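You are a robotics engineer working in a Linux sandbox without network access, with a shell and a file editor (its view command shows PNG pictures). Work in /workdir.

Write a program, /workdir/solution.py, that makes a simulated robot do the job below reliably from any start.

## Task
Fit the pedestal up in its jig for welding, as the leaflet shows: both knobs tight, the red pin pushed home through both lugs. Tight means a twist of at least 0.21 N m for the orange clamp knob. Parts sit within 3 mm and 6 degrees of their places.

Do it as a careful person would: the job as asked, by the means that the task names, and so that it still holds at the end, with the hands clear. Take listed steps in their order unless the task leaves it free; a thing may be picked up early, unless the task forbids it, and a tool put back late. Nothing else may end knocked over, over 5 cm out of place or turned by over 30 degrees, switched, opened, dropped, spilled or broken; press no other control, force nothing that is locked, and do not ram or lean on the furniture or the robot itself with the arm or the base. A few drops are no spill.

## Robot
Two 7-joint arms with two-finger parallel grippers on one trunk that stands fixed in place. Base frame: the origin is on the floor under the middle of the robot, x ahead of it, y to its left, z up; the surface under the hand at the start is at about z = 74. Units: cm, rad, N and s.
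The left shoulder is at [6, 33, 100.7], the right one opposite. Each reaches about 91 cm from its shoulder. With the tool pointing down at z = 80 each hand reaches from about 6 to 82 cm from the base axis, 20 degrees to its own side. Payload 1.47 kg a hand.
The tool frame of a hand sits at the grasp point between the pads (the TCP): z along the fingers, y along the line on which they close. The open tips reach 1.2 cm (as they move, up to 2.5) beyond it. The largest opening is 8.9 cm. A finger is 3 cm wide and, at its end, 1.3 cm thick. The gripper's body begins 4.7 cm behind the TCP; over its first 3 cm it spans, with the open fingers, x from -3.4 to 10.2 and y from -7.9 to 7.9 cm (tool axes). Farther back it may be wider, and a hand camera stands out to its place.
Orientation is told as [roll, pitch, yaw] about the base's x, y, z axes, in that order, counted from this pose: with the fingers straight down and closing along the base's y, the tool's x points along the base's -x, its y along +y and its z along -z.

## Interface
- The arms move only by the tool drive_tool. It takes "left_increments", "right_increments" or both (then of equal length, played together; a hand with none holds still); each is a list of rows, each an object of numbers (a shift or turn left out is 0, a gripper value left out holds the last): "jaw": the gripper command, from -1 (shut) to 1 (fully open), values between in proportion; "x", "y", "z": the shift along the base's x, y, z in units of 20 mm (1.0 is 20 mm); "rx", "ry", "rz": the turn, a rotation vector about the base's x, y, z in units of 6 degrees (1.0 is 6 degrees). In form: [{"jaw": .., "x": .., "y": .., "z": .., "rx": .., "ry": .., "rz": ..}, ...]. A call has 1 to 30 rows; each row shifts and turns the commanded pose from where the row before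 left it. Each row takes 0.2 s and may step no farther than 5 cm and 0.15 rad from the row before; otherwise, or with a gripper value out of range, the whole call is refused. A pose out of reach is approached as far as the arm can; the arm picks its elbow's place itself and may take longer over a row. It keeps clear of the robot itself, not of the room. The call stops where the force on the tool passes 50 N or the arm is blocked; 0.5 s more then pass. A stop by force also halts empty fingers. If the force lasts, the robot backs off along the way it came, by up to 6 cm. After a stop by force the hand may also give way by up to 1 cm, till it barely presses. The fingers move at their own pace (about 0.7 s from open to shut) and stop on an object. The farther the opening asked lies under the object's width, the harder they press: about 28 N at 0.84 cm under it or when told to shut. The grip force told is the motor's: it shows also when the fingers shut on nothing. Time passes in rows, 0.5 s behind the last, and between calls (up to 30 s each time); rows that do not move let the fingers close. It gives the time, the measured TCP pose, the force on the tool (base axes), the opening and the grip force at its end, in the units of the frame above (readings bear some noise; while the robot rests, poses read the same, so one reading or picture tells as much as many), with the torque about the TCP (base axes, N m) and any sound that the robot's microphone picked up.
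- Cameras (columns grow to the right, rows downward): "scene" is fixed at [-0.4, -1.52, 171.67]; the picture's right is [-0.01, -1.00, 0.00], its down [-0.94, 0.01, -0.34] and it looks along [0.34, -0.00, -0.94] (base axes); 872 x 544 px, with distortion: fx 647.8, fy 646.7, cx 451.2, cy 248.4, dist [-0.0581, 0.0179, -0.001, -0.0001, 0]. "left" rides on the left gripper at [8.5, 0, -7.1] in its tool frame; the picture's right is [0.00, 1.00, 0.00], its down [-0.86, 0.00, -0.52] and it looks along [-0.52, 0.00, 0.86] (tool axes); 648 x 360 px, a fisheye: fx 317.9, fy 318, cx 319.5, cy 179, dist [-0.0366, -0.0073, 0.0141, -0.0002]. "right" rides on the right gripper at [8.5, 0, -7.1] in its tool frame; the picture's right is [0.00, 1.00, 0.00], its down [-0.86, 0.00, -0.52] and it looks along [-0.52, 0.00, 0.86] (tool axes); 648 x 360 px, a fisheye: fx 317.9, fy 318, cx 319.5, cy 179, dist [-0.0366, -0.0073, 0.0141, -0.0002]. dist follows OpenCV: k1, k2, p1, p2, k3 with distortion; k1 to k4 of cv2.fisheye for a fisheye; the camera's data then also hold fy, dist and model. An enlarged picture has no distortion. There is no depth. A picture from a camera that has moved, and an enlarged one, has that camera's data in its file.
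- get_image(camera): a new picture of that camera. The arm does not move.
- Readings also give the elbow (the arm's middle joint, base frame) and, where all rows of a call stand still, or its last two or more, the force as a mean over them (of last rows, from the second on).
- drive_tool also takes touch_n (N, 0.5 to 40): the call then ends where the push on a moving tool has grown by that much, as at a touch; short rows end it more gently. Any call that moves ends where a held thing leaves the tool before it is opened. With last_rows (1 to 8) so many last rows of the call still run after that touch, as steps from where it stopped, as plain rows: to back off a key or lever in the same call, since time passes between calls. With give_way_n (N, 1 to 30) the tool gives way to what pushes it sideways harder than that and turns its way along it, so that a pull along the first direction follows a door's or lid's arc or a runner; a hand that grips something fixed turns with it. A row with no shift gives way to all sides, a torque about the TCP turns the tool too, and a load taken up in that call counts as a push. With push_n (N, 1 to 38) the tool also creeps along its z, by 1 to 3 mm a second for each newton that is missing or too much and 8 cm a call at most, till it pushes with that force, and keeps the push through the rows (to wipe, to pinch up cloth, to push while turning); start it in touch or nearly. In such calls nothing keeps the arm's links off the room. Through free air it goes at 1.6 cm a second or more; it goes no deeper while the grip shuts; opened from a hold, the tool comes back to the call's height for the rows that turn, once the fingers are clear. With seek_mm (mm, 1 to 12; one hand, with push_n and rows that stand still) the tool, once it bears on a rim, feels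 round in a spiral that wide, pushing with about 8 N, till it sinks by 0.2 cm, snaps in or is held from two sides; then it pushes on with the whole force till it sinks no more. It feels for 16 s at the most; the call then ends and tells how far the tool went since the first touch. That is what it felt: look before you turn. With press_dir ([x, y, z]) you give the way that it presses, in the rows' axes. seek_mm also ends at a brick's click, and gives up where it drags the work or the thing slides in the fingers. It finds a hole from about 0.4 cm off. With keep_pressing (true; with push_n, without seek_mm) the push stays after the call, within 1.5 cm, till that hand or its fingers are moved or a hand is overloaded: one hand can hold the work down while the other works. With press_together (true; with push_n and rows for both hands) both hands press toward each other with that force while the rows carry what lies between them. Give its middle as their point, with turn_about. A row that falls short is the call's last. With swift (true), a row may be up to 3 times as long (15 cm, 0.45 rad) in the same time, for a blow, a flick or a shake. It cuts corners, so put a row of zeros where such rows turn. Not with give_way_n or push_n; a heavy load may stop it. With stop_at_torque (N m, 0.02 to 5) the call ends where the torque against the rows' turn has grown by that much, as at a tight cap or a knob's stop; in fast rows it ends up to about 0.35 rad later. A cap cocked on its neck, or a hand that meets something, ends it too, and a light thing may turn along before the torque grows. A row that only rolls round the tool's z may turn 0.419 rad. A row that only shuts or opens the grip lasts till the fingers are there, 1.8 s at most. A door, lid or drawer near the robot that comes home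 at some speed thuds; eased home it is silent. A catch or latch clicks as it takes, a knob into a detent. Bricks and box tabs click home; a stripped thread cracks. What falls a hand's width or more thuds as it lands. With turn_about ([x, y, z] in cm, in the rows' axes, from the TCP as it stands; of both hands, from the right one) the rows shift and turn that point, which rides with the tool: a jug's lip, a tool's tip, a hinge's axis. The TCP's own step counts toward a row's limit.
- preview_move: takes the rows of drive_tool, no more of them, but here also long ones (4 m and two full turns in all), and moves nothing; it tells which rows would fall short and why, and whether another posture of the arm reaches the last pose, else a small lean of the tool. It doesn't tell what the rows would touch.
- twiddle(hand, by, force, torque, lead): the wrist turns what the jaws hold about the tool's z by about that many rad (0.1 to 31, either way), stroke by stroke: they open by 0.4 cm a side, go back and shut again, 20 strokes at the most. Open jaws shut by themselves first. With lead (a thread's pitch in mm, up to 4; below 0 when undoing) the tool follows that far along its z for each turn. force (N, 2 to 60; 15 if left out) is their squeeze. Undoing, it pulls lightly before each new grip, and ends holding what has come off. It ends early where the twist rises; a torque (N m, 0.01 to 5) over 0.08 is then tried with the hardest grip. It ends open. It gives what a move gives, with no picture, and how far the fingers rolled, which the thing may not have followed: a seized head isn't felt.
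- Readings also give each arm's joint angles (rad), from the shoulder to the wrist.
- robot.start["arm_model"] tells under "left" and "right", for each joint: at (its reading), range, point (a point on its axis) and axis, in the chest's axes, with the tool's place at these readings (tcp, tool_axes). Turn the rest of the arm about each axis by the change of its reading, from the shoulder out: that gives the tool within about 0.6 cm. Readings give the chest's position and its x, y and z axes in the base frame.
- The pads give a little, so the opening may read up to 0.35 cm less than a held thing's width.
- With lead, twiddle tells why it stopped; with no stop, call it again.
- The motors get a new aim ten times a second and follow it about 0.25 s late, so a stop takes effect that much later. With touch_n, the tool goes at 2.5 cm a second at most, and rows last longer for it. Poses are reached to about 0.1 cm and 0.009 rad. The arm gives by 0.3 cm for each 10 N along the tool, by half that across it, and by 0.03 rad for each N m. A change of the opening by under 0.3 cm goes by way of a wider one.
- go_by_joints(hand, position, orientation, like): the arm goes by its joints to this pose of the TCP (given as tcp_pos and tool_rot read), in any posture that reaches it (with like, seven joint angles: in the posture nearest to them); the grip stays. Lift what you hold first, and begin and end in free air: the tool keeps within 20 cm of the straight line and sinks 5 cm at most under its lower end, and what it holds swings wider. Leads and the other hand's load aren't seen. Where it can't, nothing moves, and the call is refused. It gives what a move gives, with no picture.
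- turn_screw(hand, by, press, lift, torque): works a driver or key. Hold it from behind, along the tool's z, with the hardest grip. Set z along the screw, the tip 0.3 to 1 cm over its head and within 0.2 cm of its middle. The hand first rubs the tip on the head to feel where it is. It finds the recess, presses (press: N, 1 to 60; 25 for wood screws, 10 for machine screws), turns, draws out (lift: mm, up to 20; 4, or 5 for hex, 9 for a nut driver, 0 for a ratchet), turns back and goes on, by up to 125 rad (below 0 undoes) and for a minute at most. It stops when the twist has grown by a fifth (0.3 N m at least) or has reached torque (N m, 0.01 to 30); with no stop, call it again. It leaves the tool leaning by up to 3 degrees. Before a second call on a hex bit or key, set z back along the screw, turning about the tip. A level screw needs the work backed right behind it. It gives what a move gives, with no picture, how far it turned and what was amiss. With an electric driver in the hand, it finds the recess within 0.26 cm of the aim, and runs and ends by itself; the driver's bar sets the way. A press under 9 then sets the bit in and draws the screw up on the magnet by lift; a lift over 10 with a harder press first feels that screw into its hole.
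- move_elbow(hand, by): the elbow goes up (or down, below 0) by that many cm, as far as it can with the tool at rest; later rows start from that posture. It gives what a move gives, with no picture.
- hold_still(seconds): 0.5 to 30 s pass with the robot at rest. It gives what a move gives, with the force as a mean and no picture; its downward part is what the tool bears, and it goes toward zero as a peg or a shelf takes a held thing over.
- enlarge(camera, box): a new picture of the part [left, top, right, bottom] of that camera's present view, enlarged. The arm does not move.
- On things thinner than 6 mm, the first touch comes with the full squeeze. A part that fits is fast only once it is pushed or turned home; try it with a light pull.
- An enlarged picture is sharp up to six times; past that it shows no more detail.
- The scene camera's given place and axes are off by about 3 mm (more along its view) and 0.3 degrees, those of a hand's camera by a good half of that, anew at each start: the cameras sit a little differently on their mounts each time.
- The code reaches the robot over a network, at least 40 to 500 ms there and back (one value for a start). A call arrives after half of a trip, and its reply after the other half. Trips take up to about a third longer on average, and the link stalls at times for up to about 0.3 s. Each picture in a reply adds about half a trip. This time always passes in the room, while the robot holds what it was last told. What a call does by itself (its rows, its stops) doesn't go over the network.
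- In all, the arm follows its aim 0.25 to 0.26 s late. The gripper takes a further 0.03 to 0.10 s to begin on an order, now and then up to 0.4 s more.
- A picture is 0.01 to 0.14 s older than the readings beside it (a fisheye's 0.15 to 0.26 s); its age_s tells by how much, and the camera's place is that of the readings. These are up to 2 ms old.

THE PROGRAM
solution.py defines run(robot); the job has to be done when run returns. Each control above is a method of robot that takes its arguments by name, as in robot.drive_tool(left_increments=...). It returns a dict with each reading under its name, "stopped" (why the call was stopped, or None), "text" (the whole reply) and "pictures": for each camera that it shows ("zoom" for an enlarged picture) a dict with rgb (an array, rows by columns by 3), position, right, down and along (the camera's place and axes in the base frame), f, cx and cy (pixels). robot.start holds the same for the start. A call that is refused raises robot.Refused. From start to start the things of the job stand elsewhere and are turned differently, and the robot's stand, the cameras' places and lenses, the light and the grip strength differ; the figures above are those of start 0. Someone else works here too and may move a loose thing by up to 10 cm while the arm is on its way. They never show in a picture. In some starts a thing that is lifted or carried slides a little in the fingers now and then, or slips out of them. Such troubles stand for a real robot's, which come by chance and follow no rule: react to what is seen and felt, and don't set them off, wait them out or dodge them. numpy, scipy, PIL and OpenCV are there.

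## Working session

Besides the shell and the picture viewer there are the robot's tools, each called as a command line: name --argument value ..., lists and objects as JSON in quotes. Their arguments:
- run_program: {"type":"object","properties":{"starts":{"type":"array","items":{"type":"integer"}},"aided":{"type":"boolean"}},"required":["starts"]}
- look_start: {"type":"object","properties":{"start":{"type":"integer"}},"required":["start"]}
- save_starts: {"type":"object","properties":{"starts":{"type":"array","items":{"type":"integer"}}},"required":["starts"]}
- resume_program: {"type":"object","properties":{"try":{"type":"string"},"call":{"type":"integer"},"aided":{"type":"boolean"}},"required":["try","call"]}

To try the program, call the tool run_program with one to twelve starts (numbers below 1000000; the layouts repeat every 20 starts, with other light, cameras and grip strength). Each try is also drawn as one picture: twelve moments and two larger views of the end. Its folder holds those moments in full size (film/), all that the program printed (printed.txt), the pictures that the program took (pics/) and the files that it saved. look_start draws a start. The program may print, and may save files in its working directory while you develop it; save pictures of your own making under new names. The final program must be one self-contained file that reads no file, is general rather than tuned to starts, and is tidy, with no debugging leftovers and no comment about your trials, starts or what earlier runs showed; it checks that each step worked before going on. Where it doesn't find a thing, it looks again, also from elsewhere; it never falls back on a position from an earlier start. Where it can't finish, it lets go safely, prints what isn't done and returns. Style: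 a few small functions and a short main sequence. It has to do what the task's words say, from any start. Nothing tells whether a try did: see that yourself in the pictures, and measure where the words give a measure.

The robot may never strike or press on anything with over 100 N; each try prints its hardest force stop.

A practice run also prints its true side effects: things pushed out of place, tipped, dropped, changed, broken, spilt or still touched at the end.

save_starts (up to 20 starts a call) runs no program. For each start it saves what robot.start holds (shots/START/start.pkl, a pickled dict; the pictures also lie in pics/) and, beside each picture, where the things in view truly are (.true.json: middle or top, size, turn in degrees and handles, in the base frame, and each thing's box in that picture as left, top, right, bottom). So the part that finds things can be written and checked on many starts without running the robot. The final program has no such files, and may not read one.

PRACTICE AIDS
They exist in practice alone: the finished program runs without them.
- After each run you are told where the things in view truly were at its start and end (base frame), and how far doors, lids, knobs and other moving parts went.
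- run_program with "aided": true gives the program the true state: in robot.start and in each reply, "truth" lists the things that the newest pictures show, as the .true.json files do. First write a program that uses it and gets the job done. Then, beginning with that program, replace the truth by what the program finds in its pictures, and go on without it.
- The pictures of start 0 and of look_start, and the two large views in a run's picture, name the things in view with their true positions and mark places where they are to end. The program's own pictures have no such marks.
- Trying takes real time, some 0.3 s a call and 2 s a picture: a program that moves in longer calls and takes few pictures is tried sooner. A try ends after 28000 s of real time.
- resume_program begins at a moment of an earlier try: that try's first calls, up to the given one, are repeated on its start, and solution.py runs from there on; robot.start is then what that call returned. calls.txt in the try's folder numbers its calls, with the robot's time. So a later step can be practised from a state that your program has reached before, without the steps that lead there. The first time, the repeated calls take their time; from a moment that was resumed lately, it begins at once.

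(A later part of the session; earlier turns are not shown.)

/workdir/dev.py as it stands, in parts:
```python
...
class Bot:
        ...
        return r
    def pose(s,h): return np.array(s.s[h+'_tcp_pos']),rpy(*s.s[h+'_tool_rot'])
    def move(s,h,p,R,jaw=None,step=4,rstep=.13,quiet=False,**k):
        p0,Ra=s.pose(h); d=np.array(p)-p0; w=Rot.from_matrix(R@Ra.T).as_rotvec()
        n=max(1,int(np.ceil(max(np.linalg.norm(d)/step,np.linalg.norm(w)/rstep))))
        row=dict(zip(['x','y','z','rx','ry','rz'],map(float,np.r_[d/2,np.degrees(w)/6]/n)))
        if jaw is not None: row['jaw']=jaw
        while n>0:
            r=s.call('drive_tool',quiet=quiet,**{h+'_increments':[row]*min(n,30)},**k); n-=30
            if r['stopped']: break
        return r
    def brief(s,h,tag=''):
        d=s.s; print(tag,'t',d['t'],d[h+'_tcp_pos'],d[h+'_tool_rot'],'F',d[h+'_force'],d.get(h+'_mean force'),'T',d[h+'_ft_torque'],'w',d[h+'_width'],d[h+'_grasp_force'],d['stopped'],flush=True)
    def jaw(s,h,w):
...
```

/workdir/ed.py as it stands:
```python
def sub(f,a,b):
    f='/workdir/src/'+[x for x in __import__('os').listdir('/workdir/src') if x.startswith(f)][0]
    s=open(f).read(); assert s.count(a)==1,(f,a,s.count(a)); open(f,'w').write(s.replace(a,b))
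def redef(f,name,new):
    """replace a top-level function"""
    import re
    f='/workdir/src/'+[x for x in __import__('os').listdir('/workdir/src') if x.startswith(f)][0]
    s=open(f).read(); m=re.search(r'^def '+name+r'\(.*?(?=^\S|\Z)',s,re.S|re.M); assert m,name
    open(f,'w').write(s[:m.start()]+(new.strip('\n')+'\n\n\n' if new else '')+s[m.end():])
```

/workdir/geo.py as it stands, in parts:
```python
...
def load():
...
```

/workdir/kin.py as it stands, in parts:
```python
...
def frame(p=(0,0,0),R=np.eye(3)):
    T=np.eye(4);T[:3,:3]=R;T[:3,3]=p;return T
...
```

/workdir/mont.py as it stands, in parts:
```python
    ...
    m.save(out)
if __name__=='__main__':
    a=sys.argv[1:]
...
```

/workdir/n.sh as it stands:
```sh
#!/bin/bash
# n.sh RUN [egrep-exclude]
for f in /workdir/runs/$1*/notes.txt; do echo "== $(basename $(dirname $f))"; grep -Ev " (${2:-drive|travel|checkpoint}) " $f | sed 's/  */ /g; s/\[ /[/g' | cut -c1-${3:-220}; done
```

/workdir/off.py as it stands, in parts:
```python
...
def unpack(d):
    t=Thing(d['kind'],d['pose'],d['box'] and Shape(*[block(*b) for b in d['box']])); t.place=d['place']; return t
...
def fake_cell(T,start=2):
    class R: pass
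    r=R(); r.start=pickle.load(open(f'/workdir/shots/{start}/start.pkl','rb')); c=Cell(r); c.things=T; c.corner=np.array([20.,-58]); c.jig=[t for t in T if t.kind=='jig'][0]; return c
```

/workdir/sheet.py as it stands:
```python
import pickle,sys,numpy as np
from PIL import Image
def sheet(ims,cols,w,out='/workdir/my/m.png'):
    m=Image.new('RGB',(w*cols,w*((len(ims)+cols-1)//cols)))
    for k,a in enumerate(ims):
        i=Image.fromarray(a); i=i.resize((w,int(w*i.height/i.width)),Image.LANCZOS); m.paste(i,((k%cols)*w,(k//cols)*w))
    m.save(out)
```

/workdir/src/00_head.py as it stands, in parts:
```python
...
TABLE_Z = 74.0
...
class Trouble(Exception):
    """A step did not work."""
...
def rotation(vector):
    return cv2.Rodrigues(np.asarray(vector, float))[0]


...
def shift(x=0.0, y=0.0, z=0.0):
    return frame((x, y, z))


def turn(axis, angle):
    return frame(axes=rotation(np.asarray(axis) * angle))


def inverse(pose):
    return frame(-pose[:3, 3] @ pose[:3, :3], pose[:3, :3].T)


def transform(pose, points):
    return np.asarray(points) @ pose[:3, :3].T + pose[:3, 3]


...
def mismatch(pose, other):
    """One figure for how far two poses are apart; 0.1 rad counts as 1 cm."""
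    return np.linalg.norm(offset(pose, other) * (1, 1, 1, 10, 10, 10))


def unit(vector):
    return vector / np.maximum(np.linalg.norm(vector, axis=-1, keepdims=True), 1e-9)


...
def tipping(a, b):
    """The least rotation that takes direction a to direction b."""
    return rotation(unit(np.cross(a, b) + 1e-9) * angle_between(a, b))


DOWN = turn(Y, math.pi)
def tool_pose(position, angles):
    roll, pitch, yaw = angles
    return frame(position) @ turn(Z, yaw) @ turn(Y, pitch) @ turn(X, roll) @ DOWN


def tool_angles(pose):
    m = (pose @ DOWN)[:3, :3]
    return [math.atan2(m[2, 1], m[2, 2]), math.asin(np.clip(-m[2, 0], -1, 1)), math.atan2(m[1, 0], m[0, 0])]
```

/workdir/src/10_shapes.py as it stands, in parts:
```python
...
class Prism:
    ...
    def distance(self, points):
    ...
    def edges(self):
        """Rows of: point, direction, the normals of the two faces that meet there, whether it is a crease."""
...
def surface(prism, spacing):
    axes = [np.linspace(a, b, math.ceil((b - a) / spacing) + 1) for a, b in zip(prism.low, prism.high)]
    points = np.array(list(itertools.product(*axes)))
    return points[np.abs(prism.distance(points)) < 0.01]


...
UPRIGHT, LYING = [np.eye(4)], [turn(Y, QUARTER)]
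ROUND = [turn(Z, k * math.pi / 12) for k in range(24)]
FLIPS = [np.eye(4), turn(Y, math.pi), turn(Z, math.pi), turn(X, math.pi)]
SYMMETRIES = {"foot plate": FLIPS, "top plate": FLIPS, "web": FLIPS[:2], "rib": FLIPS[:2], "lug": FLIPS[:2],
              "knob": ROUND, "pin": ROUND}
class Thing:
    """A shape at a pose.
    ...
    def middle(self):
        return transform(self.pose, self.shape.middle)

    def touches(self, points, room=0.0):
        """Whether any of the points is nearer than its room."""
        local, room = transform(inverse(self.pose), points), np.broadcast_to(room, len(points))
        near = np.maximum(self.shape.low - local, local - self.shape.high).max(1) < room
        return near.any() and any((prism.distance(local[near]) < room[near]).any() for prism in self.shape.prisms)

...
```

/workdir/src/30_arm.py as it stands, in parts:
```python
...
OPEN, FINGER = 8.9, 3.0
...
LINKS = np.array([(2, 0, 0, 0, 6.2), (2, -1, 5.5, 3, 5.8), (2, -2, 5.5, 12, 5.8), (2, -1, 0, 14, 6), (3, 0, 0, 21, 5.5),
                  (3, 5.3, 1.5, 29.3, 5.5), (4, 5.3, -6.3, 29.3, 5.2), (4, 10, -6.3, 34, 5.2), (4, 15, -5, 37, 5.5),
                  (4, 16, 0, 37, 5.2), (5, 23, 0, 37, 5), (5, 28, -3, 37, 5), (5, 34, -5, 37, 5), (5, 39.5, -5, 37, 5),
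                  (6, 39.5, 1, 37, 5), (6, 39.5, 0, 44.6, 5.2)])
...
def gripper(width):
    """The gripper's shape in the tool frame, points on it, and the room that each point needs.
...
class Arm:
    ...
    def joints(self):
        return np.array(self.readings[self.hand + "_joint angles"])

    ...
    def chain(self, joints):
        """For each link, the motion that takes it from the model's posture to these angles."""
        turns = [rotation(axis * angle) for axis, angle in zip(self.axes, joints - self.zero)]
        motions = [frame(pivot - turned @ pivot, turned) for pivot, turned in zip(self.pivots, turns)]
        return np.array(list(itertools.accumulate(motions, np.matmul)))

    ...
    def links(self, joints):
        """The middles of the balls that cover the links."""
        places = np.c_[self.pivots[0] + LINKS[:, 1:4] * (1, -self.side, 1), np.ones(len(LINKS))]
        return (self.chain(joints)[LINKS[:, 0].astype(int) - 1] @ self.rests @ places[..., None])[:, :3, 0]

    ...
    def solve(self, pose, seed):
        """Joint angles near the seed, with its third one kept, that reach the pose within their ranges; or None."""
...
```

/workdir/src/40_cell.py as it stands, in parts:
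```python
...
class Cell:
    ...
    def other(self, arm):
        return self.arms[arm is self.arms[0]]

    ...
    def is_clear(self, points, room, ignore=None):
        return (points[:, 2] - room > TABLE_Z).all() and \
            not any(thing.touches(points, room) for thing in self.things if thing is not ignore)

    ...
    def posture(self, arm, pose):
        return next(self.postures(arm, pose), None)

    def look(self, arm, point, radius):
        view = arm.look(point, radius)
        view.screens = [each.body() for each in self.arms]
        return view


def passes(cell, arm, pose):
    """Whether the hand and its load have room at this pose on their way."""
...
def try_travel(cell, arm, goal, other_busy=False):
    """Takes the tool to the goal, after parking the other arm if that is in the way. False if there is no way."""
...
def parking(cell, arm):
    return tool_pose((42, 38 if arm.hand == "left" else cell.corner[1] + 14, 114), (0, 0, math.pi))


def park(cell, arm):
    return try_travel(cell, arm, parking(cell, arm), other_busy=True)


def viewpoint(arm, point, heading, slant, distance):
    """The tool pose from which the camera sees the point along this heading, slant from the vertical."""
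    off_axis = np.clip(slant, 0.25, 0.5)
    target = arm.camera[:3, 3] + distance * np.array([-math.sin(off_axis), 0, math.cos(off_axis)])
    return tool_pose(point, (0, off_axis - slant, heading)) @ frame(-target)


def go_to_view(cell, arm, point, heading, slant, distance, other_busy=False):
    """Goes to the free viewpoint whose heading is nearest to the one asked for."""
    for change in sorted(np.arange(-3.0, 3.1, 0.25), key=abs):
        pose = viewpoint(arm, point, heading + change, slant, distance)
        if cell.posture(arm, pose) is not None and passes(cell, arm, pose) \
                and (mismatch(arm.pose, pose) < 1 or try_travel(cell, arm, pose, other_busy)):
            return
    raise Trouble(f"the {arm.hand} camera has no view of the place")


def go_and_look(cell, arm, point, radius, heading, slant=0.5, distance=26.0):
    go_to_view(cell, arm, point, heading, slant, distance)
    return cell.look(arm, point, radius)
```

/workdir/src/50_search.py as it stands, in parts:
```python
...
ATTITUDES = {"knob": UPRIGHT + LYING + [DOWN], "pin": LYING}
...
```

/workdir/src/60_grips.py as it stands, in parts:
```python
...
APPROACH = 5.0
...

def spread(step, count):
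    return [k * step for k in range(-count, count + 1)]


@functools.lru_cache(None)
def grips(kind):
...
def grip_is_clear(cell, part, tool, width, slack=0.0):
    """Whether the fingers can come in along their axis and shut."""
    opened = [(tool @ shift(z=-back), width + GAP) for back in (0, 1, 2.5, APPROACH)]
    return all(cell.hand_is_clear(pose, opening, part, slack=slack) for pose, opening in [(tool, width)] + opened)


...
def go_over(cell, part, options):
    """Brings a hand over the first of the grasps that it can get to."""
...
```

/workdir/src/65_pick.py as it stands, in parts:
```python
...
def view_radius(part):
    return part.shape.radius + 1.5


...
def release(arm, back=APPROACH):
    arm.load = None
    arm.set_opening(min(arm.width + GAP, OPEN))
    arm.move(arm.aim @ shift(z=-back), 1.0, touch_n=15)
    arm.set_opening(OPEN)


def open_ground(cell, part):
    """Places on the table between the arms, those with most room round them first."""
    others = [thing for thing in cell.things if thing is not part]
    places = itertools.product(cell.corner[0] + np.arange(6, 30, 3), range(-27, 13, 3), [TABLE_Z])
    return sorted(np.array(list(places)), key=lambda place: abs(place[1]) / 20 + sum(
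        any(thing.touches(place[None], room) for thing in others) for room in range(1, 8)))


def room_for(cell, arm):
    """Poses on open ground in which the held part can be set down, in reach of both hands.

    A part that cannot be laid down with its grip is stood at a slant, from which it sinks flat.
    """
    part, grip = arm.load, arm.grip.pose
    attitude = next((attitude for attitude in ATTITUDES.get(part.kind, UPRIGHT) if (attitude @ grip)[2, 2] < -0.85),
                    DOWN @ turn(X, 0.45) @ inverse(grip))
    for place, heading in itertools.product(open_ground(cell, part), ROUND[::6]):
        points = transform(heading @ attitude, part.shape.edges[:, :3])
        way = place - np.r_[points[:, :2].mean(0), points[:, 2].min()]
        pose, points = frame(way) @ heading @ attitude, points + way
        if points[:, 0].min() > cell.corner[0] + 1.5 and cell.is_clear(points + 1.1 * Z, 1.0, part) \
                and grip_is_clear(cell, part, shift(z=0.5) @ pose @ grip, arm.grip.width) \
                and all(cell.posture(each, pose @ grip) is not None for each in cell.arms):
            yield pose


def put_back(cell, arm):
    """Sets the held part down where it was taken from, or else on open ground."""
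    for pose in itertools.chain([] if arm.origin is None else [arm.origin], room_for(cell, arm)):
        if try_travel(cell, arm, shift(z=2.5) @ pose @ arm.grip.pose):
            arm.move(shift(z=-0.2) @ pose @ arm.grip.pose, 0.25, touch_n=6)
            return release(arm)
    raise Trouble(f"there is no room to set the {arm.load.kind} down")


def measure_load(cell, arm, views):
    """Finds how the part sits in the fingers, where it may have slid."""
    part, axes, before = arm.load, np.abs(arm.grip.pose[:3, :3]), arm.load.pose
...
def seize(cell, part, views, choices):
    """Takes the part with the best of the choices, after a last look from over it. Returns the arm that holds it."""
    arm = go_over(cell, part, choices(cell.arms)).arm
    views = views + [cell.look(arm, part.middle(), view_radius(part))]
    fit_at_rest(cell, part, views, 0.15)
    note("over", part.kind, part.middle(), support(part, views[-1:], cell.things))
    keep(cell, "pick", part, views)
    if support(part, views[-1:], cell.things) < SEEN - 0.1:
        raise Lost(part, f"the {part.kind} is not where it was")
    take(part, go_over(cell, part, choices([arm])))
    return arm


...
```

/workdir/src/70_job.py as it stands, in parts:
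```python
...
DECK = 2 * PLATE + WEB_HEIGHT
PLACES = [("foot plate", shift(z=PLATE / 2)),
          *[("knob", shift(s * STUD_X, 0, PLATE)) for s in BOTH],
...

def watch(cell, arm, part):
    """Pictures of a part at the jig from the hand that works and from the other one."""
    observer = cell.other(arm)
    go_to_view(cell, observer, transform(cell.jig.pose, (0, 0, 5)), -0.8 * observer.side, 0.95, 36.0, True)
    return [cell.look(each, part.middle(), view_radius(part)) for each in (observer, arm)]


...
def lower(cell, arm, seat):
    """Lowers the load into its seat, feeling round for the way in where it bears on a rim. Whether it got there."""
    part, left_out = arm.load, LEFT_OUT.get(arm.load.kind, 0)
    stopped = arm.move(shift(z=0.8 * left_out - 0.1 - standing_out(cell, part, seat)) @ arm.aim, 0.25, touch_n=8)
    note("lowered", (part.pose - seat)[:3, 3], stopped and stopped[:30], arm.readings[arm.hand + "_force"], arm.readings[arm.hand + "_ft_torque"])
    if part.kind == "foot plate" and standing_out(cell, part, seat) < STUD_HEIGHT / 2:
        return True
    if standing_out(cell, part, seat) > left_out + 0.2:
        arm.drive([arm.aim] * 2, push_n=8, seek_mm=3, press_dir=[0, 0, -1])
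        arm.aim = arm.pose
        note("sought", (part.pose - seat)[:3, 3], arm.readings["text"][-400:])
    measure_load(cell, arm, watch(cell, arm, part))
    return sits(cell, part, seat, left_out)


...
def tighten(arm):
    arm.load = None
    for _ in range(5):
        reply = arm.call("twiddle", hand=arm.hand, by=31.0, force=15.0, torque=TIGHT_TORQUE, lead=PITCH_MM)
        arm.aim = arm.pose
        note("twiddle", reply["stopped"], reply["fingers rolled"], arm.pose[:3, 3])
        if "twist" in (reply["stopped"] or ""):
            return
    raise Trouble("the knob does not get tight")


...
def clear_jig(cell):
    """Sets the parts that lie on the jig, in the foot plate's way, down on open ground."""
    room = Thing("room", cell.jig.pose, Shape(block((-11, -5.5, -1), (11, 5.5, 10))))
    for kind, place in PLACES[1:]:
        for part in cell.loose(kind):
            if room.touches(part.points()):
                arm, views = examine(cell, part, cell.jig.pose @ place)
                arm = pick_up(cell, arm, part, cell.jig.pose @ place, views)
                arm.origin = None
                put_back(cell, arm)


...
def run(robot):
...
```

```bash
cd /workdir && ./n.sh 032_start100 'checkpoint' 150 | grep -v "drive.*None $" | awk -F'[# ]' '$2>=350 && $2<=385' | uniq -c -f3 | head -30; cat t30.py; ls runs/032_start100 | grep -i top | head -3;  grep -h refused runs/032_start102/notes.txt | cut -c170-600
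```

```text
      1 #354 t982 c268 placed rib [37.051 0.294 79.363] 0.827
      1 #354 t982 c268 sits rib [-0.067 0.08 -0.078] [0.004 -0.014 0.021]
      1 #356 t989 c270 travel right [46.509 23.886 90.871] [0.941 1.087 -0.07 0.534 0.152 1.553 1.236] 90.900
      1 #358 t990 c270 no route left [42. 38. 114.]
      1 #358 t990 c270 no route right [36.576 28.612 90.871]
      1 #358 t990 c270 no route left [42. 38. 114.]
      1 #358 t990 c270 no route right [36.021 27.352 90.871]
      1 #358 t990 c270 no route left [42. 38. 114.]
      1 #358 t990 c270 no route right [35.794 25.992 90.871]
      1 #358 t990 c270 no route left [42. 38. 114.]
      1 #358 t990 c271 no route right [35.912 24.62 90.871]
      1 #358 t990 c271 no route left [42. 38. 114.]
      1 #358 t990 c271 no route right [36.365 23.319 90.871]
      1 #358 t990 c271 no route left [42. 38. 114.]
      1 #358 t990 c271 no route right [37.126 22.17 90.871]
      1 #358 t990 c271 no route left [42. 38. 114.]
      1 #358 t990 c271 no route right [39.366 20.602 90.871]
      1 #358 t990 c271 no route left [42. 38. 114.]
      1 #358 t990 c271 no route right [40.705 20.28 90.871]
      1 #359 t994 c271 travel right [42.083 20.3 90.871] [0.983 0.586 -0.038 1.415 0.101 1.066 2.332] 90.900
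      1 #361 t995 c273 located top plate [41.374 25.78 75.642] 0.869
      1 #361 t995 c273 sits top plate [28.828 -4.409 -6.607] [-0.002 0.224 -0.063]
      1 #364 t1009 c276 travel left [42. 38. 114.] [-0.089 -0.356 -0.037 1.895 -0.016 1.6 -0.124] 127.700
      1 #364 t1009 c276 no route right [41.274 25.634 82.599]
      1 #364 t1009 c276 no route right [41.295 25.924 82.555]
      1 #364 t1009 c277 no route right [41.275 25.663 82.725]
      1 #364 t1009 c277 no route right [41.224 24.923 82.654]
      1 #364 t1009 c277 no route right [41.274 25.634 82.599]
      1 #364 t1009 c278 no route right [41.435 27.798 81.803]
      1 #364 t1009 c278 no route right [41.295 25.924 82.555]
import sys,off
from off import *
from collections import Counter
p,V,T,d=kept(sys.argv[1]); cell=fake_cell(T); print(p.middle(),p.pose[2,:3])
place=[pl for k,pl in PLACES if k==p.kind][0]; seat=seat_for(cell,p.kind,place)
C=Counter(); ok=[]
def why(tool,width):
    for back,w in [(0,width+GAP),(0,width),(1,width+GAP),(2.5,width+GAP),(5,width+GAP)]:
        _,pts,room=gripper(round(w,1)); P=transform(tool@shift(z=-back),pts)
        if (P[:,2]-room<=TABLE_Z).any(): return 'table'
        for t in T:
            if t is not p:
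                if t.touches(P[room<0.3],room[room<0.3]): return t.kind+' finger'
                if t.touches(P,room): return t.kind+' body'
for grip,sym,aside in itertools.product(grips(p.kind),SYMMETRIES[p.kind],spread(0.27,1)):
    tool=p.pose@sym@grip.pose@shift(y=aside)
    if tool[2,2]<-0.7:
        w=why(tool,grip.width)
        if not w:
            po=[a.hand for a in cell.arms if all(cell.posture(a,tool@shift(z=-b)) is not None for b in (0,5))]
            w='free '+str(po)+str([a.hand for a in cell.arms if a.hand in po and seating(cell,a,p,grip,seat) is not None]); ok.append((round(grip.cost,2),w,np.array(tool_angles(tool)).round(2)))
        C[w]+=1
print(C); print(*sorted(ok,key=lambda o:o[0])[:6],sep='\n')
k047_loc_top.pkl
k049_loc_top.pkl
k051_loc_top.pkl
way there; nothing moved
```

```bash
cd /workdir && ./n.sh 032_start103 'checkpoint' 150 | grep -v "drive.*None $" | awk -F'[# ]' '($2>=150 && $2<=256) || ($2>=480)' | uniq -c -f3 | cut -c5-150 | head -90
```

```text
  1 #152 t382 c217 in hand knob [-0.018 0.016 -0.03 0. 0.013 -0.001] 0.751
  1 #152 t382 c217 sits knob [-0.122 0.069 0.846] [-0.009 -0.004]
  1 #153 t449 c217 twiddle None 18.500 [47.14 -25.94 81.02]
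  1 #154 t511 c217 twiddle None 15.708 [47.05 -25.97 80.73]
  1 #155 t545 c217 twiddle the twist at the wrist rose to the torque asked for 3.648 [47.03 -26. 80.68]
  1 #162 t553 c218 placed knob [47.062 -25.986 78.615] 0.732
  1 #162 t553 c218 sits knob [0.036 -0.023 0.059] [0.007 -0.034]
  1 #164 t558 c218 travel right [41.747 -32.621 90.817] [-0.009 -0.223 0.009 2.438 0.019 1.03 0.093] 90.800
  1 #167 t563 c219 travel right [33.456 -27.209 90.817] [0.302 -0.639 -0.028 2.786 -0.134 0.97 -1.745] 90.800
  1 #169 t564 c221 located knob [36.151 -32.039 75.608] 0.660
  1 #169 t564 c221 sits knob [-22.019 10.906 -2.95 ] [0. -0.]
  1 #170 t569 c222 travel right [36.151 -32.039 82.467] [0.086 -0.305 -0.061 2.817 -0.028 0.637 -2.142] 82.500
  1 #172 t570 c225 over knob [36.148 -32.072 75.602] 0.715
  1 #173 t575 c225 travel right [36.148 -32.072 82.461] [0.089 -0.309 -0.063 2.819 -0.033 0.634 -2.162] 82.500
  1 #173 t575 c225 grasp right 0.000 [-0. 0. -0.923]
  1 #175 t579 c225 down [0.039 -0.031 -0.039 0.001 0.002 0. ]
  1 #176 t580 c225 shut 3.110 [0.051 -0.047 -0.029 0.001 -0. 0. ]
  1 #177 t585 c226 travel left [42. 38. 114.] [-0.122 -0.356 -0.012 1.897 -0.005 1.597 -0.131] 114.000
  1 #179 t591 c226 travel right [46.994 -9.942 86.344] [0.506 0.138 0.009 2.194 -0.003 0.808 -0.014] 86.300
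  1 #179 t591 c226 no route left [37.788 -1.847 99.691]
  1 #179 t591 c226 no route left [31.185 -8.231 99.691]
  1 #179 t591 c227 no route left [42.062 -0.071 99.691]
  1 #179 t591 c227 no route left [29.268 -12.444 99.691]
  1 #179 t591 c227 no route left [46.643 0.591 99.691]
  1 #179 t591 c227 no route left [28.452 -17. 99.691]
  1 #179 t591 c227 no route left [51.245 0.1 99.691]
  1 #179 t591 c227 no route left [28.789 -21.616 99.691]
  1 #179 t591 c227 no route left [55.583 -1.515 99.691]
  1 #179 t591 c227 no route left [30.258 -26.006 99.691]
  1 #179 t591 c227 no route left [59.386 -4.153 99.691]
  1 #179 t591 c227 SETBACK the left camera has no view of the place
  1 #181 t598 c228 travel right [36.118 -32.032 79.99 ] [0.059 -0.225 -0.033 2.84 -0.009 0.527 -2.182] 83.000
  1 #186 t613 c229 travel right [37.669 -25.779 96.397] [0.089 -0.754 0.03 2.779 0.284 0.84 2.396] 96.400
  1 #189 t617 c229 travel right [52.173 -23.815 98.907] [0.173 0.035 -0.016 1.929 0.089 1.236 0.962] 98.900
  1 #192 t623 c229 travel left [37.736 -10.122 96.493] [0.737 0.007 0.225 2.155 -0.152 0.646 -2.775] 96.500
  1 #195 t628 c230 travel right [42. -48.5 114. ] [-0.379 -0.265 -0.024 1.82 -0.003 1.585 -0.405] 114.000
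  1 #196 t635 c230 travel left [52.191 -12.206 98.992] [0.759 0.653 -0.04 1.063 0.131 1.428 1.55 ] 99.000
  1 #198 t636 c232 inspected knob 0.704
  1 #198 t636 c232 sits knob [0.046 0.012 0.051] [0.014 -0.023]
  1 #200 t642 c233 travel right [39.191 -36.649 90.85 ] [-0.161 -0.335 0.007 2.543 0.089 1. 0.775] 90.900
  1 #203 t647 c233 travel right [38.037 -26.814 90.85 ] [0.272 -0.37 -0.03 2.574 -0.113 1. -0.918] 90.900
  1 #205 t648 c235 located knob [36.09 -31.989 75.599] 0.677
  1 #205 t648 c235 sits knob [-21.968 10.967 -2.958] [0. -0.]
  1 #206 t653 c236 travel right [36.09 -31.989 82.459] [0.047 -0.312 -0.016 2.822 -0.01 0.628 -1.133] 82.500
  1 #208 t654 c238 over knob [36.1 -31.982 75.594] 0.031
  1 #208 t654 c238 SETBACK the knob is not where it was
  1 #210 t661 c239 travel left [42. 38. 114.] [-0.12 -0.356 -0.014 1.899 -0.005 1.599 -0.131] 114.000
  1 #211 t663 c239 travel right [41.902 -26.708 98.748] [0.138 -0.37 0.03 2.349 0.01 1.161 -0.581] 98.700
  1 #214 t668 c239 travel right [30.659 -26.337 98.748] [0.279 -0.789 -0.012 2.628 -0.009 1.302 -2.072] 98.700
  1 #217 t675 c240 travel right [30.616 -37.586 98.748] [-0.22 -0.815 0.026 2.642 0.023 1.311 2.135] 98.700
  1 #220 t680 c240 travel right [41.862 -37.3 98.748] [-0.112 -0.375 -0.01 2.353 0. 1.166 0.62 ] 98.700
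  1 #222 t681 c251 find knob 0.102 [50.357 -43.703 75.873] [-0.99 0.052 -0.131] [0.1 0.09 0.09 0.08 0.1 ]
  1 #222 t681 c259 find knob 0.047 [30.617 -31.43 77.991] [-0.538 0.429 0.726] [0.05 0.04 0.05 0. 0.04]
  1 #222 t681 c267 find knob 0.104 [50.619 -38.979 76.458] [-0.725 -0.186 -0.663] [0.08 0.09 0.08 0.07 0.1 ]
  1 #222 t681 c275 find knob 0.107 [50.546 -44.6 74.723] [-1. 0.012 0.013] [0.07 0.09 0.11 0.08 0.09]
  1 #222 t681 c283 find knob 0.694 [37.363 -22.482 75.611] [0.001 0.006 1. ] [0.69 0.69 0.4 0.69 0.69]
  1 #223 t714 c284 travel right [37.669 -25.779 96.397] [0.086 -0.749 0.031 2.772 0.286 0.846 2.393] 96.400
  1 #226 t719 c284 travel right [52.173 -23.815 98.907] [0.171 0.033 -0.017 1.929 0.094 1.237 0.963] 98.900
  1 #229 t725 c285 travel left [37.736 -10.122 96.493] [0.738 0.009 0.223 2.155 -0.152 0.646 -2.775] 96.500
  1 #232 t730 c285 travel right [42. -48.5 114. ] [-0.367 -0.262 -0.037 1.815 -0.005 1.59 -0.403] 114.000
  1 #233 t736 c285 travel left [52.191 -12.206 98.992] [0.764 0.656 -0.045 1.054 0.127 1.435 1.555] 99.000
  1 #235 t737 c287 inspected knob 0.723
  1 #235 t737 c287 sits knob [0.04 0.001 0.06 ] [0.014 -0.02 ]
  1 #237 t744 c287 travel right [39.259 -27.703 90.859] [0.086 -0.358 0.016 2.573 0.124 0.958 1.248] 90.900
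  1 #240 t749 c288 travel left [42. 38. 114.] [-0.12 -0.354 -0.016 1.899 -0.003 1.599 -0.134] 114.000
  1 #241 t752 c288 travel right [40.469 -17.876 90.859] [0.431 -0.169 0.009 2.386 -0.059 1.016 -0.513] 90.900
  1 #243 t753 c290 located knob [37.413 -22.514 75.602] 0.642
  1 #243 t753 c290 sits knob [-12.5 9.599 -2.954] [0. -0.]
  1 #244 t758 c291 travel right [37.413 -22.514 82.462] [0.316 -0.206 0.007 2.726 -0.005 0.62 -0.747] 82.500
  1 #246 t759 c294 over knob [37.412 -22.51 75.606] 0.688
  1 #247 t764 c294 travel right [37.412 -22.51 82.466] [0.316 -0.206 0.007 2.724 -0.005 0.62 -0.745] 82.500
  1 #247 t764 c294 grasp right 0.000 [0. 0. -2.069]
  1 #249 t768 c294 down [0.034 -0.021 0.056 0.004 0.002 -0.001]
  1 #250 t769 c294 shut 3.040 [0.016 -0.034 0.056 0.004 0.002 -0.001]
  1 #252 t773 c295 travel right [46.964 -9.96 86.26 ] [0.496 0.136 0.017 2.199 -0.003 0.801 -0.016] 86.300
  1 #252 t773 c295 no route left [37.788 -1.847 99.691]
  1 #252 t773 c295 no route left [31.185 -8.231 99.691]
  1 #252 t773 c295 no route left [42.062 -0.071 99.691]
  1 #252 t773 c295 no route left [29.268 -12.444 99.691]
  1 #252 t773 c295 no route left [46.643 0.591 99.691]
  1 #252 t773 c295 no route left [28.452 -17. 99.691]
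  1 #252 t773 c295 no route left [51.245 0.1 99.691]
  1 #252 t773 c295 no route left [28.789 -21.616 99.691]
  1 #252 t773 c295 no route left [55.583 -1.515 99.691]
  1 #252 t773 c295 no route left [30.258 -26.006 99.691]
  1 #252 t773 c295 no route left [59.386 -4.153 99.691]
  1 #252 t773 c296 SETBACK the left camera has no view of the place
  1 #254 t779 c296 travel right [37.42 -22.496 79.91 ] [0.325 -0.117 -0.005 2.735 -0.005 0.522 -0.744] 82.900
  1 #481 t1270 c374 travel left [37.736 -10.122 96.493] [0.744 0.01 0.216 2.154 -0.145 0.648 -2.78 ] 96.500
  1 #484 t1274 c374 travel right [42. -48.5 114. ] [-0.363 -0.265 -0.037 1.82 -0.007 1.583 -0.398] 114.000
```

```bash
cd /workdir && grep -h refused runs/032_start102/notes.txt | sed 's/  */ /g'; ./n.sh 032_start102 'checkpoint' 150 | grep -v "drive.*None $" | awk -F'[# ]' '($2>=95 && $2<=115)||($2>=356 && $2<=480)' | grep -v "travel\|sits\|inspected" | cut -c1-150; ls shots; for r in runs/*; do ls $r/state_00.pkl 2>/dev/null; done | tr '\n' ' ' | sed 's/runs\///g; s/\/state_00.pkl//g'
```

```text
#107 t262 c192 refused right [ 16.555 -28.245 98.758] [ 0.423 -1.442 0. 2.833 0.001 1.751 2.765] [ 0.447 -1.162 0.349 2.735 0.319 1.546 -1.758] it found no way there; nothing moved
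#96 t227 c172 located knob [21.997 -22.59 75.592] 0.698
#99 t247 c191 over knob [22.005 -22.609 75.592] 0.083
#99 t247 c191 SETBACK the knob is not where it was
#107 t262 c192 refused right [16.555 -28.245 98.758] [0.423 -1.442 0. 2.833 0.001 1.751 2.765] [0.447 -1.162 0.349 2.735 0.319 1.546 -1.758] it found 
#113 t274 c203 find knob 0 [10.515 -34.59 75.062] [-0.871 -0.052 -0.489] [0 0 0 0 0]
#113 t274 c212 find knob 0.752 [23.913 -17.267 75.567] [-0.053 0.007 0.999] [0.11 0.75 0.16 0.29 0.07]
#356 t1000 c331 down [0.025 -0.062 0.003 -0.002 0.002 -0.001]
#357 t1001 c331 shut 5.820 [0.015 -0.072 -0.017 -0.002 0.002 -0.001]
#358 t1004 c331 drive right [0.066 0.05 0. -0.001 0.001 -0. ] stopped in row 5 (right hand): the held thing left the tool; the commanded pose is now t
#358 t1004 c331 SETBACK the rib slipped out of the fingers
#374 t1028 c359 find rib 0.330 [64.179 -17.253 81.48 ] [-0.996 -0.089 -0.024] [0.2 0. 0.15 0.12 0.33]
#374 t1028 c382 find rib 0.628 [52.575 -13.403 76.802] [-0.003 1. 0.003] [0.62 0.63 0.61 0.39 0.22]
#395 t1094 c389 located rib [52.549 -13.423 76.89 ] 0.759
#398 t1100 c393 over rib [52.553 -13.428 76.896] 0.730
#399 t1104 c393 grasp right 0.000 [-0. -0. 1.57]
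#401 t1108 c393 down [0.052 -0.077 0.016 -0. 0.004 0.003]
#402 t1109 c393 shut 5.800 [-0.038 -0.037 0.006 -0.004 -0.005 0.005]
#410 t1123 c395 in hand rib [0.044 -0.024 0.076 -0.023 -0.006 -0.02 ] 0.772
#415 t1128 c397 in hand rib [0. 0.008 -0.038 -0.006 0.006 0.012] 0.779
#418 t1136 c397 drive right [0.033 -0.02 0. 0. -0. -0.005] stopped in row 22 (right hand): the force on the tool changed by as much as was asked; the 
#418 t1136 c397 lowered [-0.02 0.051 0.044] stopped in row 22 (right hand) [0.1 0.6 -0.2] [-0.04 0.02 0.01]
#422 t1139 c398 in hand rib [-0.02 0.101 0.026 -0.018 0.001 0.001] 0.770
#429 t1147 c399 placed rib [37.019 -9.562 79.385] 0.785
#438 t1172 c415 located top plate [27.173 -6.756 74.299] 0.798
#441 t1190 c424 drive right [-0.043 0.013 -0. -0.002 -0.001 -0.001] stopped in row 12 (right hand): the force on the tool changed by as much as was as
#442 t1196 c424 dragged [-3. 5.196 0. ] [24.51 -1.44 77.01] [-0.4 -1.5 9.4]
#451 t1209 c428 located top plate [24.604 -1.505 74.306] 0.801
#454 t1216 c434 over top plate [24.626 -1.52 74.296] 0.845
#455 t1222 c435 grasp right 0.400 [0. -0. -1.481]
#457 t1225 c435 down [0.006 0.045 0.116 0. 0.002 -0.001]
#458 t1227 c435 shut 5.800 [-0.002 0.024 0.056 0. 0. -0.001]
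#460 t1231 c435 drive right [0.057 -0.014 -0.149 -0.006 -0.001 0.085] stopped (right hand): the held thing left the tool; the commanded pose is now th
#460 t1231 c435 SETBACK the top plate slipped out of the fingers
#476 t1255 c463 find top plate 0.420 [40.723 -12.218 77.964] [-0.959 -0.008 0.284] [0. 0. 0.34 0.35 0.42]
#476 t1255 c491 find top plate 0.711 [37.466 -13.272 82.765] [0.004 0.002 1. ] [0.71 0.71 0.71 0.71 0.71]
0
1
10
11
12
13
14
15
16
17
18
19
2
3
4
5
6
7
8
9
006_start2 007_start2 019_start0 019_start5 019_start6 022_start0 022_start5 027_start7 027_start9 029_start10 029_start12 029_start13 029_start14 029_start7 029_start9 030_start30 030_start35 030_start36 030_start37 031_start115 031_start116 031_start118 031_start119 032_start100 032_start102 032_start103 032_start104 032_start106 
```

```bash
cd /workdir && cat ed.py && cat > /tmp/e.py <<'EOF'
from ed import *
sub('40','(42, 38 if arm.hand == "left"','(42, 50 if arm.hand == "left"')
redef('40','go_to_view','''def go_to_view(cell, arm, point, heading, slant, distance, other_busy=False):
    """Goes to the free viewpoint that is most like the one asked for. False if there is none."""
    for change, farther in sorted(itertools.product(spread(0.25, 12), (0, 7, 14)), key=lambda way: abs(way[0]) + way[1] / 9):
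        pose = viewpoint(arm, point, heading + change, slant, distance + farther)
        if cell.posture(arm, pose) is not None and passes(cell, arm, pose) \\
                and (mismatch(arm.pose, pose) < 1 or try_travel(cell, arm, pose, other_busy)):
            return True
    return False
''')
redef('40','go_and_look','''def go_and_look(cell, arm, point, radius, heading, slant=0.5, distance=26.0):
    for each in (arm, cell.other(arm)):
        if go_to_view(cell, each, point, heading, slant, distance):
            return cell.look(each, point, radius)
    raise Trouble("no camera has a view of the place")
''')
redef('70','watch','''def watch(cell, arm, part):
    """Pictures of a part at the jig from the hand that works and, if it can get a view, from the other one."""
    observer = cell.other(arm)
    observing = go_to_view(cell, observer, transform(cell.jig.pose, (0, 0, 5)), -0.8 * observer.side, 0.95, 36.0, True)
    return [cell.look(each, part.middle(), view_radius(part)) for each in [observer] * observing + [arm]]
''')
sub('60','''def spread(step, count):
    return [k * step for k in range(-count, count + 1)]


''','')
sub('00','''def unit(vector):''','''def spread(step, count):
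    return [k * step for k in range(-count, count + 1)]


def unit(vector):''')
redef('60','go_over','''def go_over(cell, part, choices, arms):
    """Brings a hand over the first of the grasps that it can get to. Each arm gets its chance."""
    for some in [arms] + [[arm] for arm in cell.arms]:
        for grasp in itertools.islice(choices(some), 12):
            if try_travel(cell, grasp.arm, grasp.tool @ shift(z=-APPROACH)):
                return grasp
    raise Trouble(f"there is no way to grasp the {part.kind}")
''')
sub('65','arm = go_over(cell, part, choices(cell.arms)).arm','arm = go_over(cell, part, choices, cell.arms).arm')
sub('65','''    take(part, go_over(cell, part, choices([arm])))
    return arm
''','''    grasp = go_over(cell, part, choices, [arm])
    take(part, grasp)
    return grasp.arm
''')
redef('65','room_for','''def setting_down(arm, pose):
    """The tool pose that has the load at this pose, or as little above it as the fingers need to clear the table."""
    tool = pose @ arm.grip.pose
    lowest = transform(tool, gripper(round(arm.grip.width, 1))[1])[:, 2].min()
    return shift(z=max(TABLE_Z + 0.1 - lowest, 0)) @ tool


def room_for(cell, arm):
    """Poses on open ground in which the held part can be set down, in reach of both hands.

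    A part that cannot be laid down with its grip is stood at a slant, from which it sinks flat.
    """
    part, grip = arm.load, arm.grip.pose
    attitude = next((attitude for attitude in ATTITUDES.get(part.kind, UPRIGHT) if (attitude @ grip)[2, 2] < -0.85),
                    DOWN @ turn(X, 0.45) @ inverse(grip))
    for place, heading in itertools.product(open_ground(cell, part), ROUND[::6]):
        points = transform(heading @ attitude, part.shape.edges[:, :3])
        way = place - np.r_[points[:, :2].mean(0), points[:, 2].min()]
        pose, points = frame(way) @ heading @ attitude, points + way
        tool = setting_down(arm, pose)
        if points[:, 0].min() > cell.corner[0] + 1.5 and cell.is_clear(points + 1.1 * Z, 1.0, part) \\
                and grip_is_clear(cell, part, shift(z=0.3) @ tool, arm.grip.width) \\
                and all(cell.posture(each, tool) is not None for each in cell.arms):
            yield pose
''')
redef('65','put_back','''def put_back(cell, arm):
    """Sets the held part down where it was taken from, or else on open ground, or else right under the hand."""
    part = arm.load
    for pose in itertools.chain([] if arm.origin is None else [arm.origin], itertools.islice(room_for(cell, arm), 30)):
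        if try_travel(cell, arm, shift(z=2.5) @ setting_down(arm, pose)):
            arm.move(shift(z=-0.2) @ setting_down(arm, pose), 0.25, touch_n=6)
            part.pose = pose
            return release(arm)
    arm.move(shift(z=TABLE_Z - part.points()[:, 2].min()) @ arm.aim, 0.5, touch_n=4)
    release(arm)
''')
EOF
PYTHONPATH=. python3 /tmp/e.py
cat > sim.py <<'EOF'
"""Kinematic dry run of the planning. sim.py first last [drop probability] [-v]"""
import off,sys,traceback,copy
from off import *
LOG=[]
def note(*a):
    if a[0] in ('drive',): return
    s=' '.join(str(np.round(x,2)) if isinstance(x,(np.ndarray,float)) else str(x) for x in a); LOG.append(s)
    if '-v' in sys.argv and a[0] not in ('sits','pin','in hand','down','shut','lowered','placed','inspected'): print('   %.0f'%time.process_time(),s[:150])
off.note=note
STATES=[f for f in sorted(glob.glob('runs/*/state_00.pkl')) if f[5:8]>='029']
class Robot:
    class Refused(Exception): pass
    def __init__(s,start): s.start=pickle.load(open(f'shots/{start}/start.pkl','rb')); s.expect=None; s.t=0; s.calls=0; s.busy=None
    def attach(s,cell):
        s.cell=cell; s.arm={a.hand:a for a in cell.arms}; s.pose={h:a.pose for h,a in s.arm.items()}; s.q={h:a.joints for h,a in s.arm.items()}; s.w={h:a.width for h,a in s.arm.items()}
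    def reply(s,stopped=None):
        r=dict(stopped=stopped,text='',t=s.t); s.calls+=1; r['fingers rolled']=0
        for h in s.arm: r.update({h+'_tcp_pos':s.pose[h][:3,3],h+'_tool_rot':tool_angles(s.pose[h]),h+'_width':s.w[h],h+'_joint angles':s.q[h],h+'_mean force':np.zeros(3),h+'_force':np.zeros(3),h+'_ft_torque':np.zeros(3)})
        return r
    def check(s,h):
        a=s.arm[h]; P=transform(s.pose[h],gripper(round(s.w[h],1))[1]); L=a.links(s.q[h])
        for t in s.cell.things:
            if t is not a.load and t is not s.busy and t.kind!='pin' and t.touches(P,-0.35): note('HIT hand',h,t.kind,s.pose[h][:3,3],where())
            if t.touches(L,LINKS[:,4]-0.5): note('HIT link',h,t.kind,where())
        if P[:,2].min()<TABLE_Z-0.5: note('HIT table',h,where())
        if s.cell.other(a).touches(np.vstack([L,P]),np.r_[LINKS[:,4],np.zeros(len(P))]-0.3): note('HIT arms',h,where())
    def drive_tool(s,touch_n=None,push_n=None,**k):
        h=[h for h in s.arm if h+'_increments' in k][0]; stopped=None; z0=s.pose[h][2,3]; bad=False
        for i,row in enumerate(k[h+'_increments']):
            if 'jaw' in row:
                w=(row['jaw']+1)*OPEN/2
                s.w[h]=s.expect if s.expect and w<s.expect else w
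                continue
            d=np.array([row[c] for c in ('x','y','z')])*2; r=np.array([row[c] for c in ('rx','ry','rz')])*math.radians(6)
            assert np.linalg.norm(d)<=5 and np.linalg.norm(r)<=0.15
            if touch_n==3 and z0-s.pose[h][2,3]>=APPROACH-0.01: stopped='touch'; break
            s.pose[h]=frame(s.pose[h][:3,3]+d,rotation(r)@s.pose[h][:3,:3]); q=s.arm[h].solve(s.pose[h],s.q[h]); s.t+=.2
            if q is None: bad=True
            else: s.q[h]=q
        if bad: note('HIT reach',h,s.pose[h][:3,3],s.q[h],where())
        s.check(h)
        return s.reply(stopped)
    def go_by_joints(s,hand,position,orientation,like):
        s.pose[hand]=tool_pose(position,orientation); s.q[hand]=np.array(like); s.t+=4; a=s.arm[hand]; s.check(hand)
        if a.load and s.rng.random()<s.p and s.drops<3:
            s.drops+=1; s.w[hand]=0; at=transform(s.pose[hand]@inverse(a.grip.pose),a.load.shape.middle)
            if a.origin is not None: u=s.rng.choice([0,s.rng.random(),1]); at=u*at+(1-u)*transform(a.origin,a.load.shape.middle)
            s.truth=scatter(s.cell,a.load,at,3,s.rng,False); note('DROP',a.load.kind,s.truth.middle(),s.truth.pose[2,:3])
        return s.reply()
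    def hold_still(s,seconds): s.t+=seconds; return s.reply()
    def twiddle(s,**k): return s.reply('twist')
    def enlarge(s,**k): return dict(s.reply(),pictures=dict(zoom=None))
def where(): return '<'.join(f.name for f in traceback.extract_stack()[::-1] if f.filename=='<string>' and f.name not in ('call','drive','move','<genexpr>'))[:50]
def heights(cell,skip,c):
    g=np.dstack(np.meshgrid(c[0]+np.arange(-12,12,.2),c[1]+np.arange(-12,12,.2),indexing='ij')).reshape(-1,2); H=np.full(len(g),TABLE_Z)
    for t in cell.things:
        if t is skip or t.kind in ('wall',) or np.linalg.norm(t.middle()[:2]-c[:2])>t.shape.radius+17: continue
        T=t.points(); T=T if len(T) else transform(t.pose,[t.shape.low,t.shape.high]); m=((g>T[:,:2].min(0)-.3)&(g<T[:,:2].max(0)+.3)).all(1); inv=inverse(t.pose)
        for z in np.arange(TABLE_Z+.1,min(T[:,2].max()+.1,92),.2) if m.any() else ():
            loc=transform(inv,np.c_[g[m],np.full(m.sum(),z)]); ins=np.min([p.distance(loc) for p in t.shape.prisms],0)<0.03
            i=np.flatnonzero(m)[ins]; H[i]=np.maximum(H[i],z+.1)
    return H.reshape(120,120)
def settle(cell,part,att,c):
    H=heights(cell,part,c); P=np.vstack([surface(p,.35) for p in part.shape.prisms]+[part.shape.edges[:,:3]])-part.shape.middle
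    def z(t):
        Q=P@(rotation([*t,0])@att).T; i=np.round((Q[:,:2]+12)/.2).astype(int); return (H[i[:,0],i[:,1]]-Q[:,2]).max()
    t=np.zeros(2)
    for step in (.15,.05,.015):
        for _ in range(12):
            n=min([t]+[t+step*np.array([math.cos(a),math.sin(a)]) for a in np.arange(16)*math.pi/8],key=lambda u:z(u)+1e-3*np.linalg.norm(u-t))
            if n is t: break
            t=n
    return frame((c[0],c[1],z(t)),rotation([*t,0])@att)@frame(-part.shape.middle)
def scatter(cell,part,at,sigma,rng,upright):
    while True:
        c=at[:2]+rng.normal(size=2)*sigma; atts=UPRIGHT if upright else ATTITUDES.get(part.kind,FLIPS[:2]); sigma*=1.05
        if c[0]<cell.corner[0]+2 or c[1]<cell.corner[1]+5 or c[0]>cell.jig.pose[0,3]+22: continue
        t=Thing(part.kind,settle(cell,part,(turn(Z,rng.random()*6.3)@atts[rng.integers(len(atts))])[:3,:3],c))
        if t.points()[:,2].min()<TABLE_Z+1.5 and not(upright and (t.pose[2,2]<(.99 if part.kind=='knob' else .9) or any(o.touches(t.points(),.3) for o in cell.things if o is not part and o.kind in SYMMETRIES))): return t
class FakeView:
    def __init__(s,*a): pass
off.View=FakeView; off.fit=lambda *a,**k:.8; off.support=lambda *a,**k:.8; off.Chart=lambda *a:None; off.busy_places=lambda c,ch,n:iter([n]*4)
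def ft(cell,*a): cell.things.append(R.truth); return R.truth
off.find_tumbled=ft
_take=off.take
def take(part,grasp):
    R.expect=grasp.grip.width; R.busy=part
    try: _take(part,grasp)
    finally: R.expect=None
off.take=take
_drag=off.drag_free
def drag(cell,arm,part):
    R.busy=part; _drag(cell,arm,part); rest(cell,part)
off.drag_free=drag
def rest(cell,part):
    atts=[a[:3,:3] for a in ATTITUDES.get(part.kind,FLIPS[:2])]; A=part.pose[:3,:3]
    up=max([a[2] for a in atts]+([unit(A[2]*(1,1,0))] if part.kind in ('knob','pin') else []),key=lambda u:u@A[2])
    part.pose=settle(cell,part,tipping(A@up,Z)@A,part.middle())
_put=off.put_back
def put(cell,arm):
    part=arm.load; o=arm.origin; _put(cell,arm); note('PUT',part.kind,part.middle())
    if o is None or mismatch(o,part.pose)>.5: rest(cell,part)
off.put_back=put
def trial(seed,p):
    global R
    rng=np.random.default_rng(seed); f=STATES[seed%len(STATES)]; st=pickle.load(open(f,'rb')); R=Robot(seed%20); R.rng=rng; R.p=p; R.drops=0; LOG.clear()
    def survey(cell):
        R.attach(cell); cell.corner=st['corner']; cell.things=[unpack(t) for t in st['things']]; cell.jig=[t for t in cell.things if t.kind=='jig'][0]
        for a in cell.arms[::-1]: park(cell,a)
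        J=cell.jig.pose[:3,3]
        for t in cell.things if seed>=len(STATES) else ():
            if t.kind in ('knob','top plate','foot plate') and rng.random()<.7:
                t.pose=scatter(cell,t,t.middle(),5,rng,True).pose; note('MOVED',t.kind,t.middle(),t.pose[2,:3])
    off.survey=survey; t0=time.process_time(); out=[]; off.print=lambda s:out.append(s[:70])
    try: off.run(R)
    except Exception: out.append(traceback.format_exc()[-500:])
    odd=[l[:95] for l in LOG if l.startswith(('SETBACK','HIT','DROP','PUT')) and 'slipped' not in l]; odd=list(dict.fromkeys(odd))
    bad=out or any(l.startswith(('SETB','HIT')) for l in odd)
    print(seed,f[5:-13],'FAIL' if out else 'ok','%.0fs'%(time.process_time()-t0),R.calls,'drops',R.drops,'drags',sum(l.startswith('dragged') for l in LOG),*out,*(['\n      '+l for l in odd[:7]] if bad else []),flush=True)
if __name__=='__main__':
    for seed in range(int(sys.argv[1]),int(sys.argv[2])): trial(seed,float(sys.argv[3]))
EOF
(timeout 550 python3 sim.py 0 10 0 > /tmp/a.txt 2>&1 & timeout 550 python3 sim.py 10 19 0 > /tmp/b.txt 2>&1; wait; cat /tmp/a.txt /tmp/b.txt | cut -c1-200)
```

```text
def sub(f,a,b):
    f='/workdir/src/'+[x for x in __import__('os').listdir('/workdir/src') if x.startswith(f)][0]
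    s=open(f).read(); assert s.count(a)==1,(f,a,s.count(a)); open(f,'w').write(s.replace(a,b))
def redef(f,name,new):
    """replace a top-level function"""
    import re
    f='/workdir/src/'+[x for x in __import__('os').listdir('/workdir/src') if x.startswith(f)][0]
    s=open(f).read(); m=re.search(r'^def '+name+r'\(.*?(?=^\S|\Z)',s,re.S|re.M); assert m,name
    open(f,'w').write(s[:m.start()]+(new.strip('\n')+'\n\n\n' if new else '')+s[m.end():])
0 029_start10 FAIL 47s 434 drops 0 drags 0 Traceback (most recent call last):
  File "/workdir/sim.py", line 115, in trial
    try: off.run(R)
         ~~~~~~~^^^
  File "<string>", line 1837, in run
  File "<string>", line 1822, in assemble
  File "<string>", line 1759, in fit_part
  File "<string>", line 1073, in search
  File "<string>", line 1007, in find
AttributeError: 'NoneType' object has no attribute 'guesses'
 
      PUT top plate [ 31.   -21.01  74.3 ]
10 031_start115 ok 81s 525 drops 0 drags 0 
      SETBACK the pin does not sit in its place
11 031_start116 ok 48s 525 drops 0 drags 0 
      SETBACK the pin does not sit in its place
12 031_start118 ok 73s 532 drops 0 drags 0 
      SETBACK the pin does not sit in its place
13 031_start119 ok 50s 522 drops 0 drags 0 
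      SETBACK the pin does not sit in its place
```

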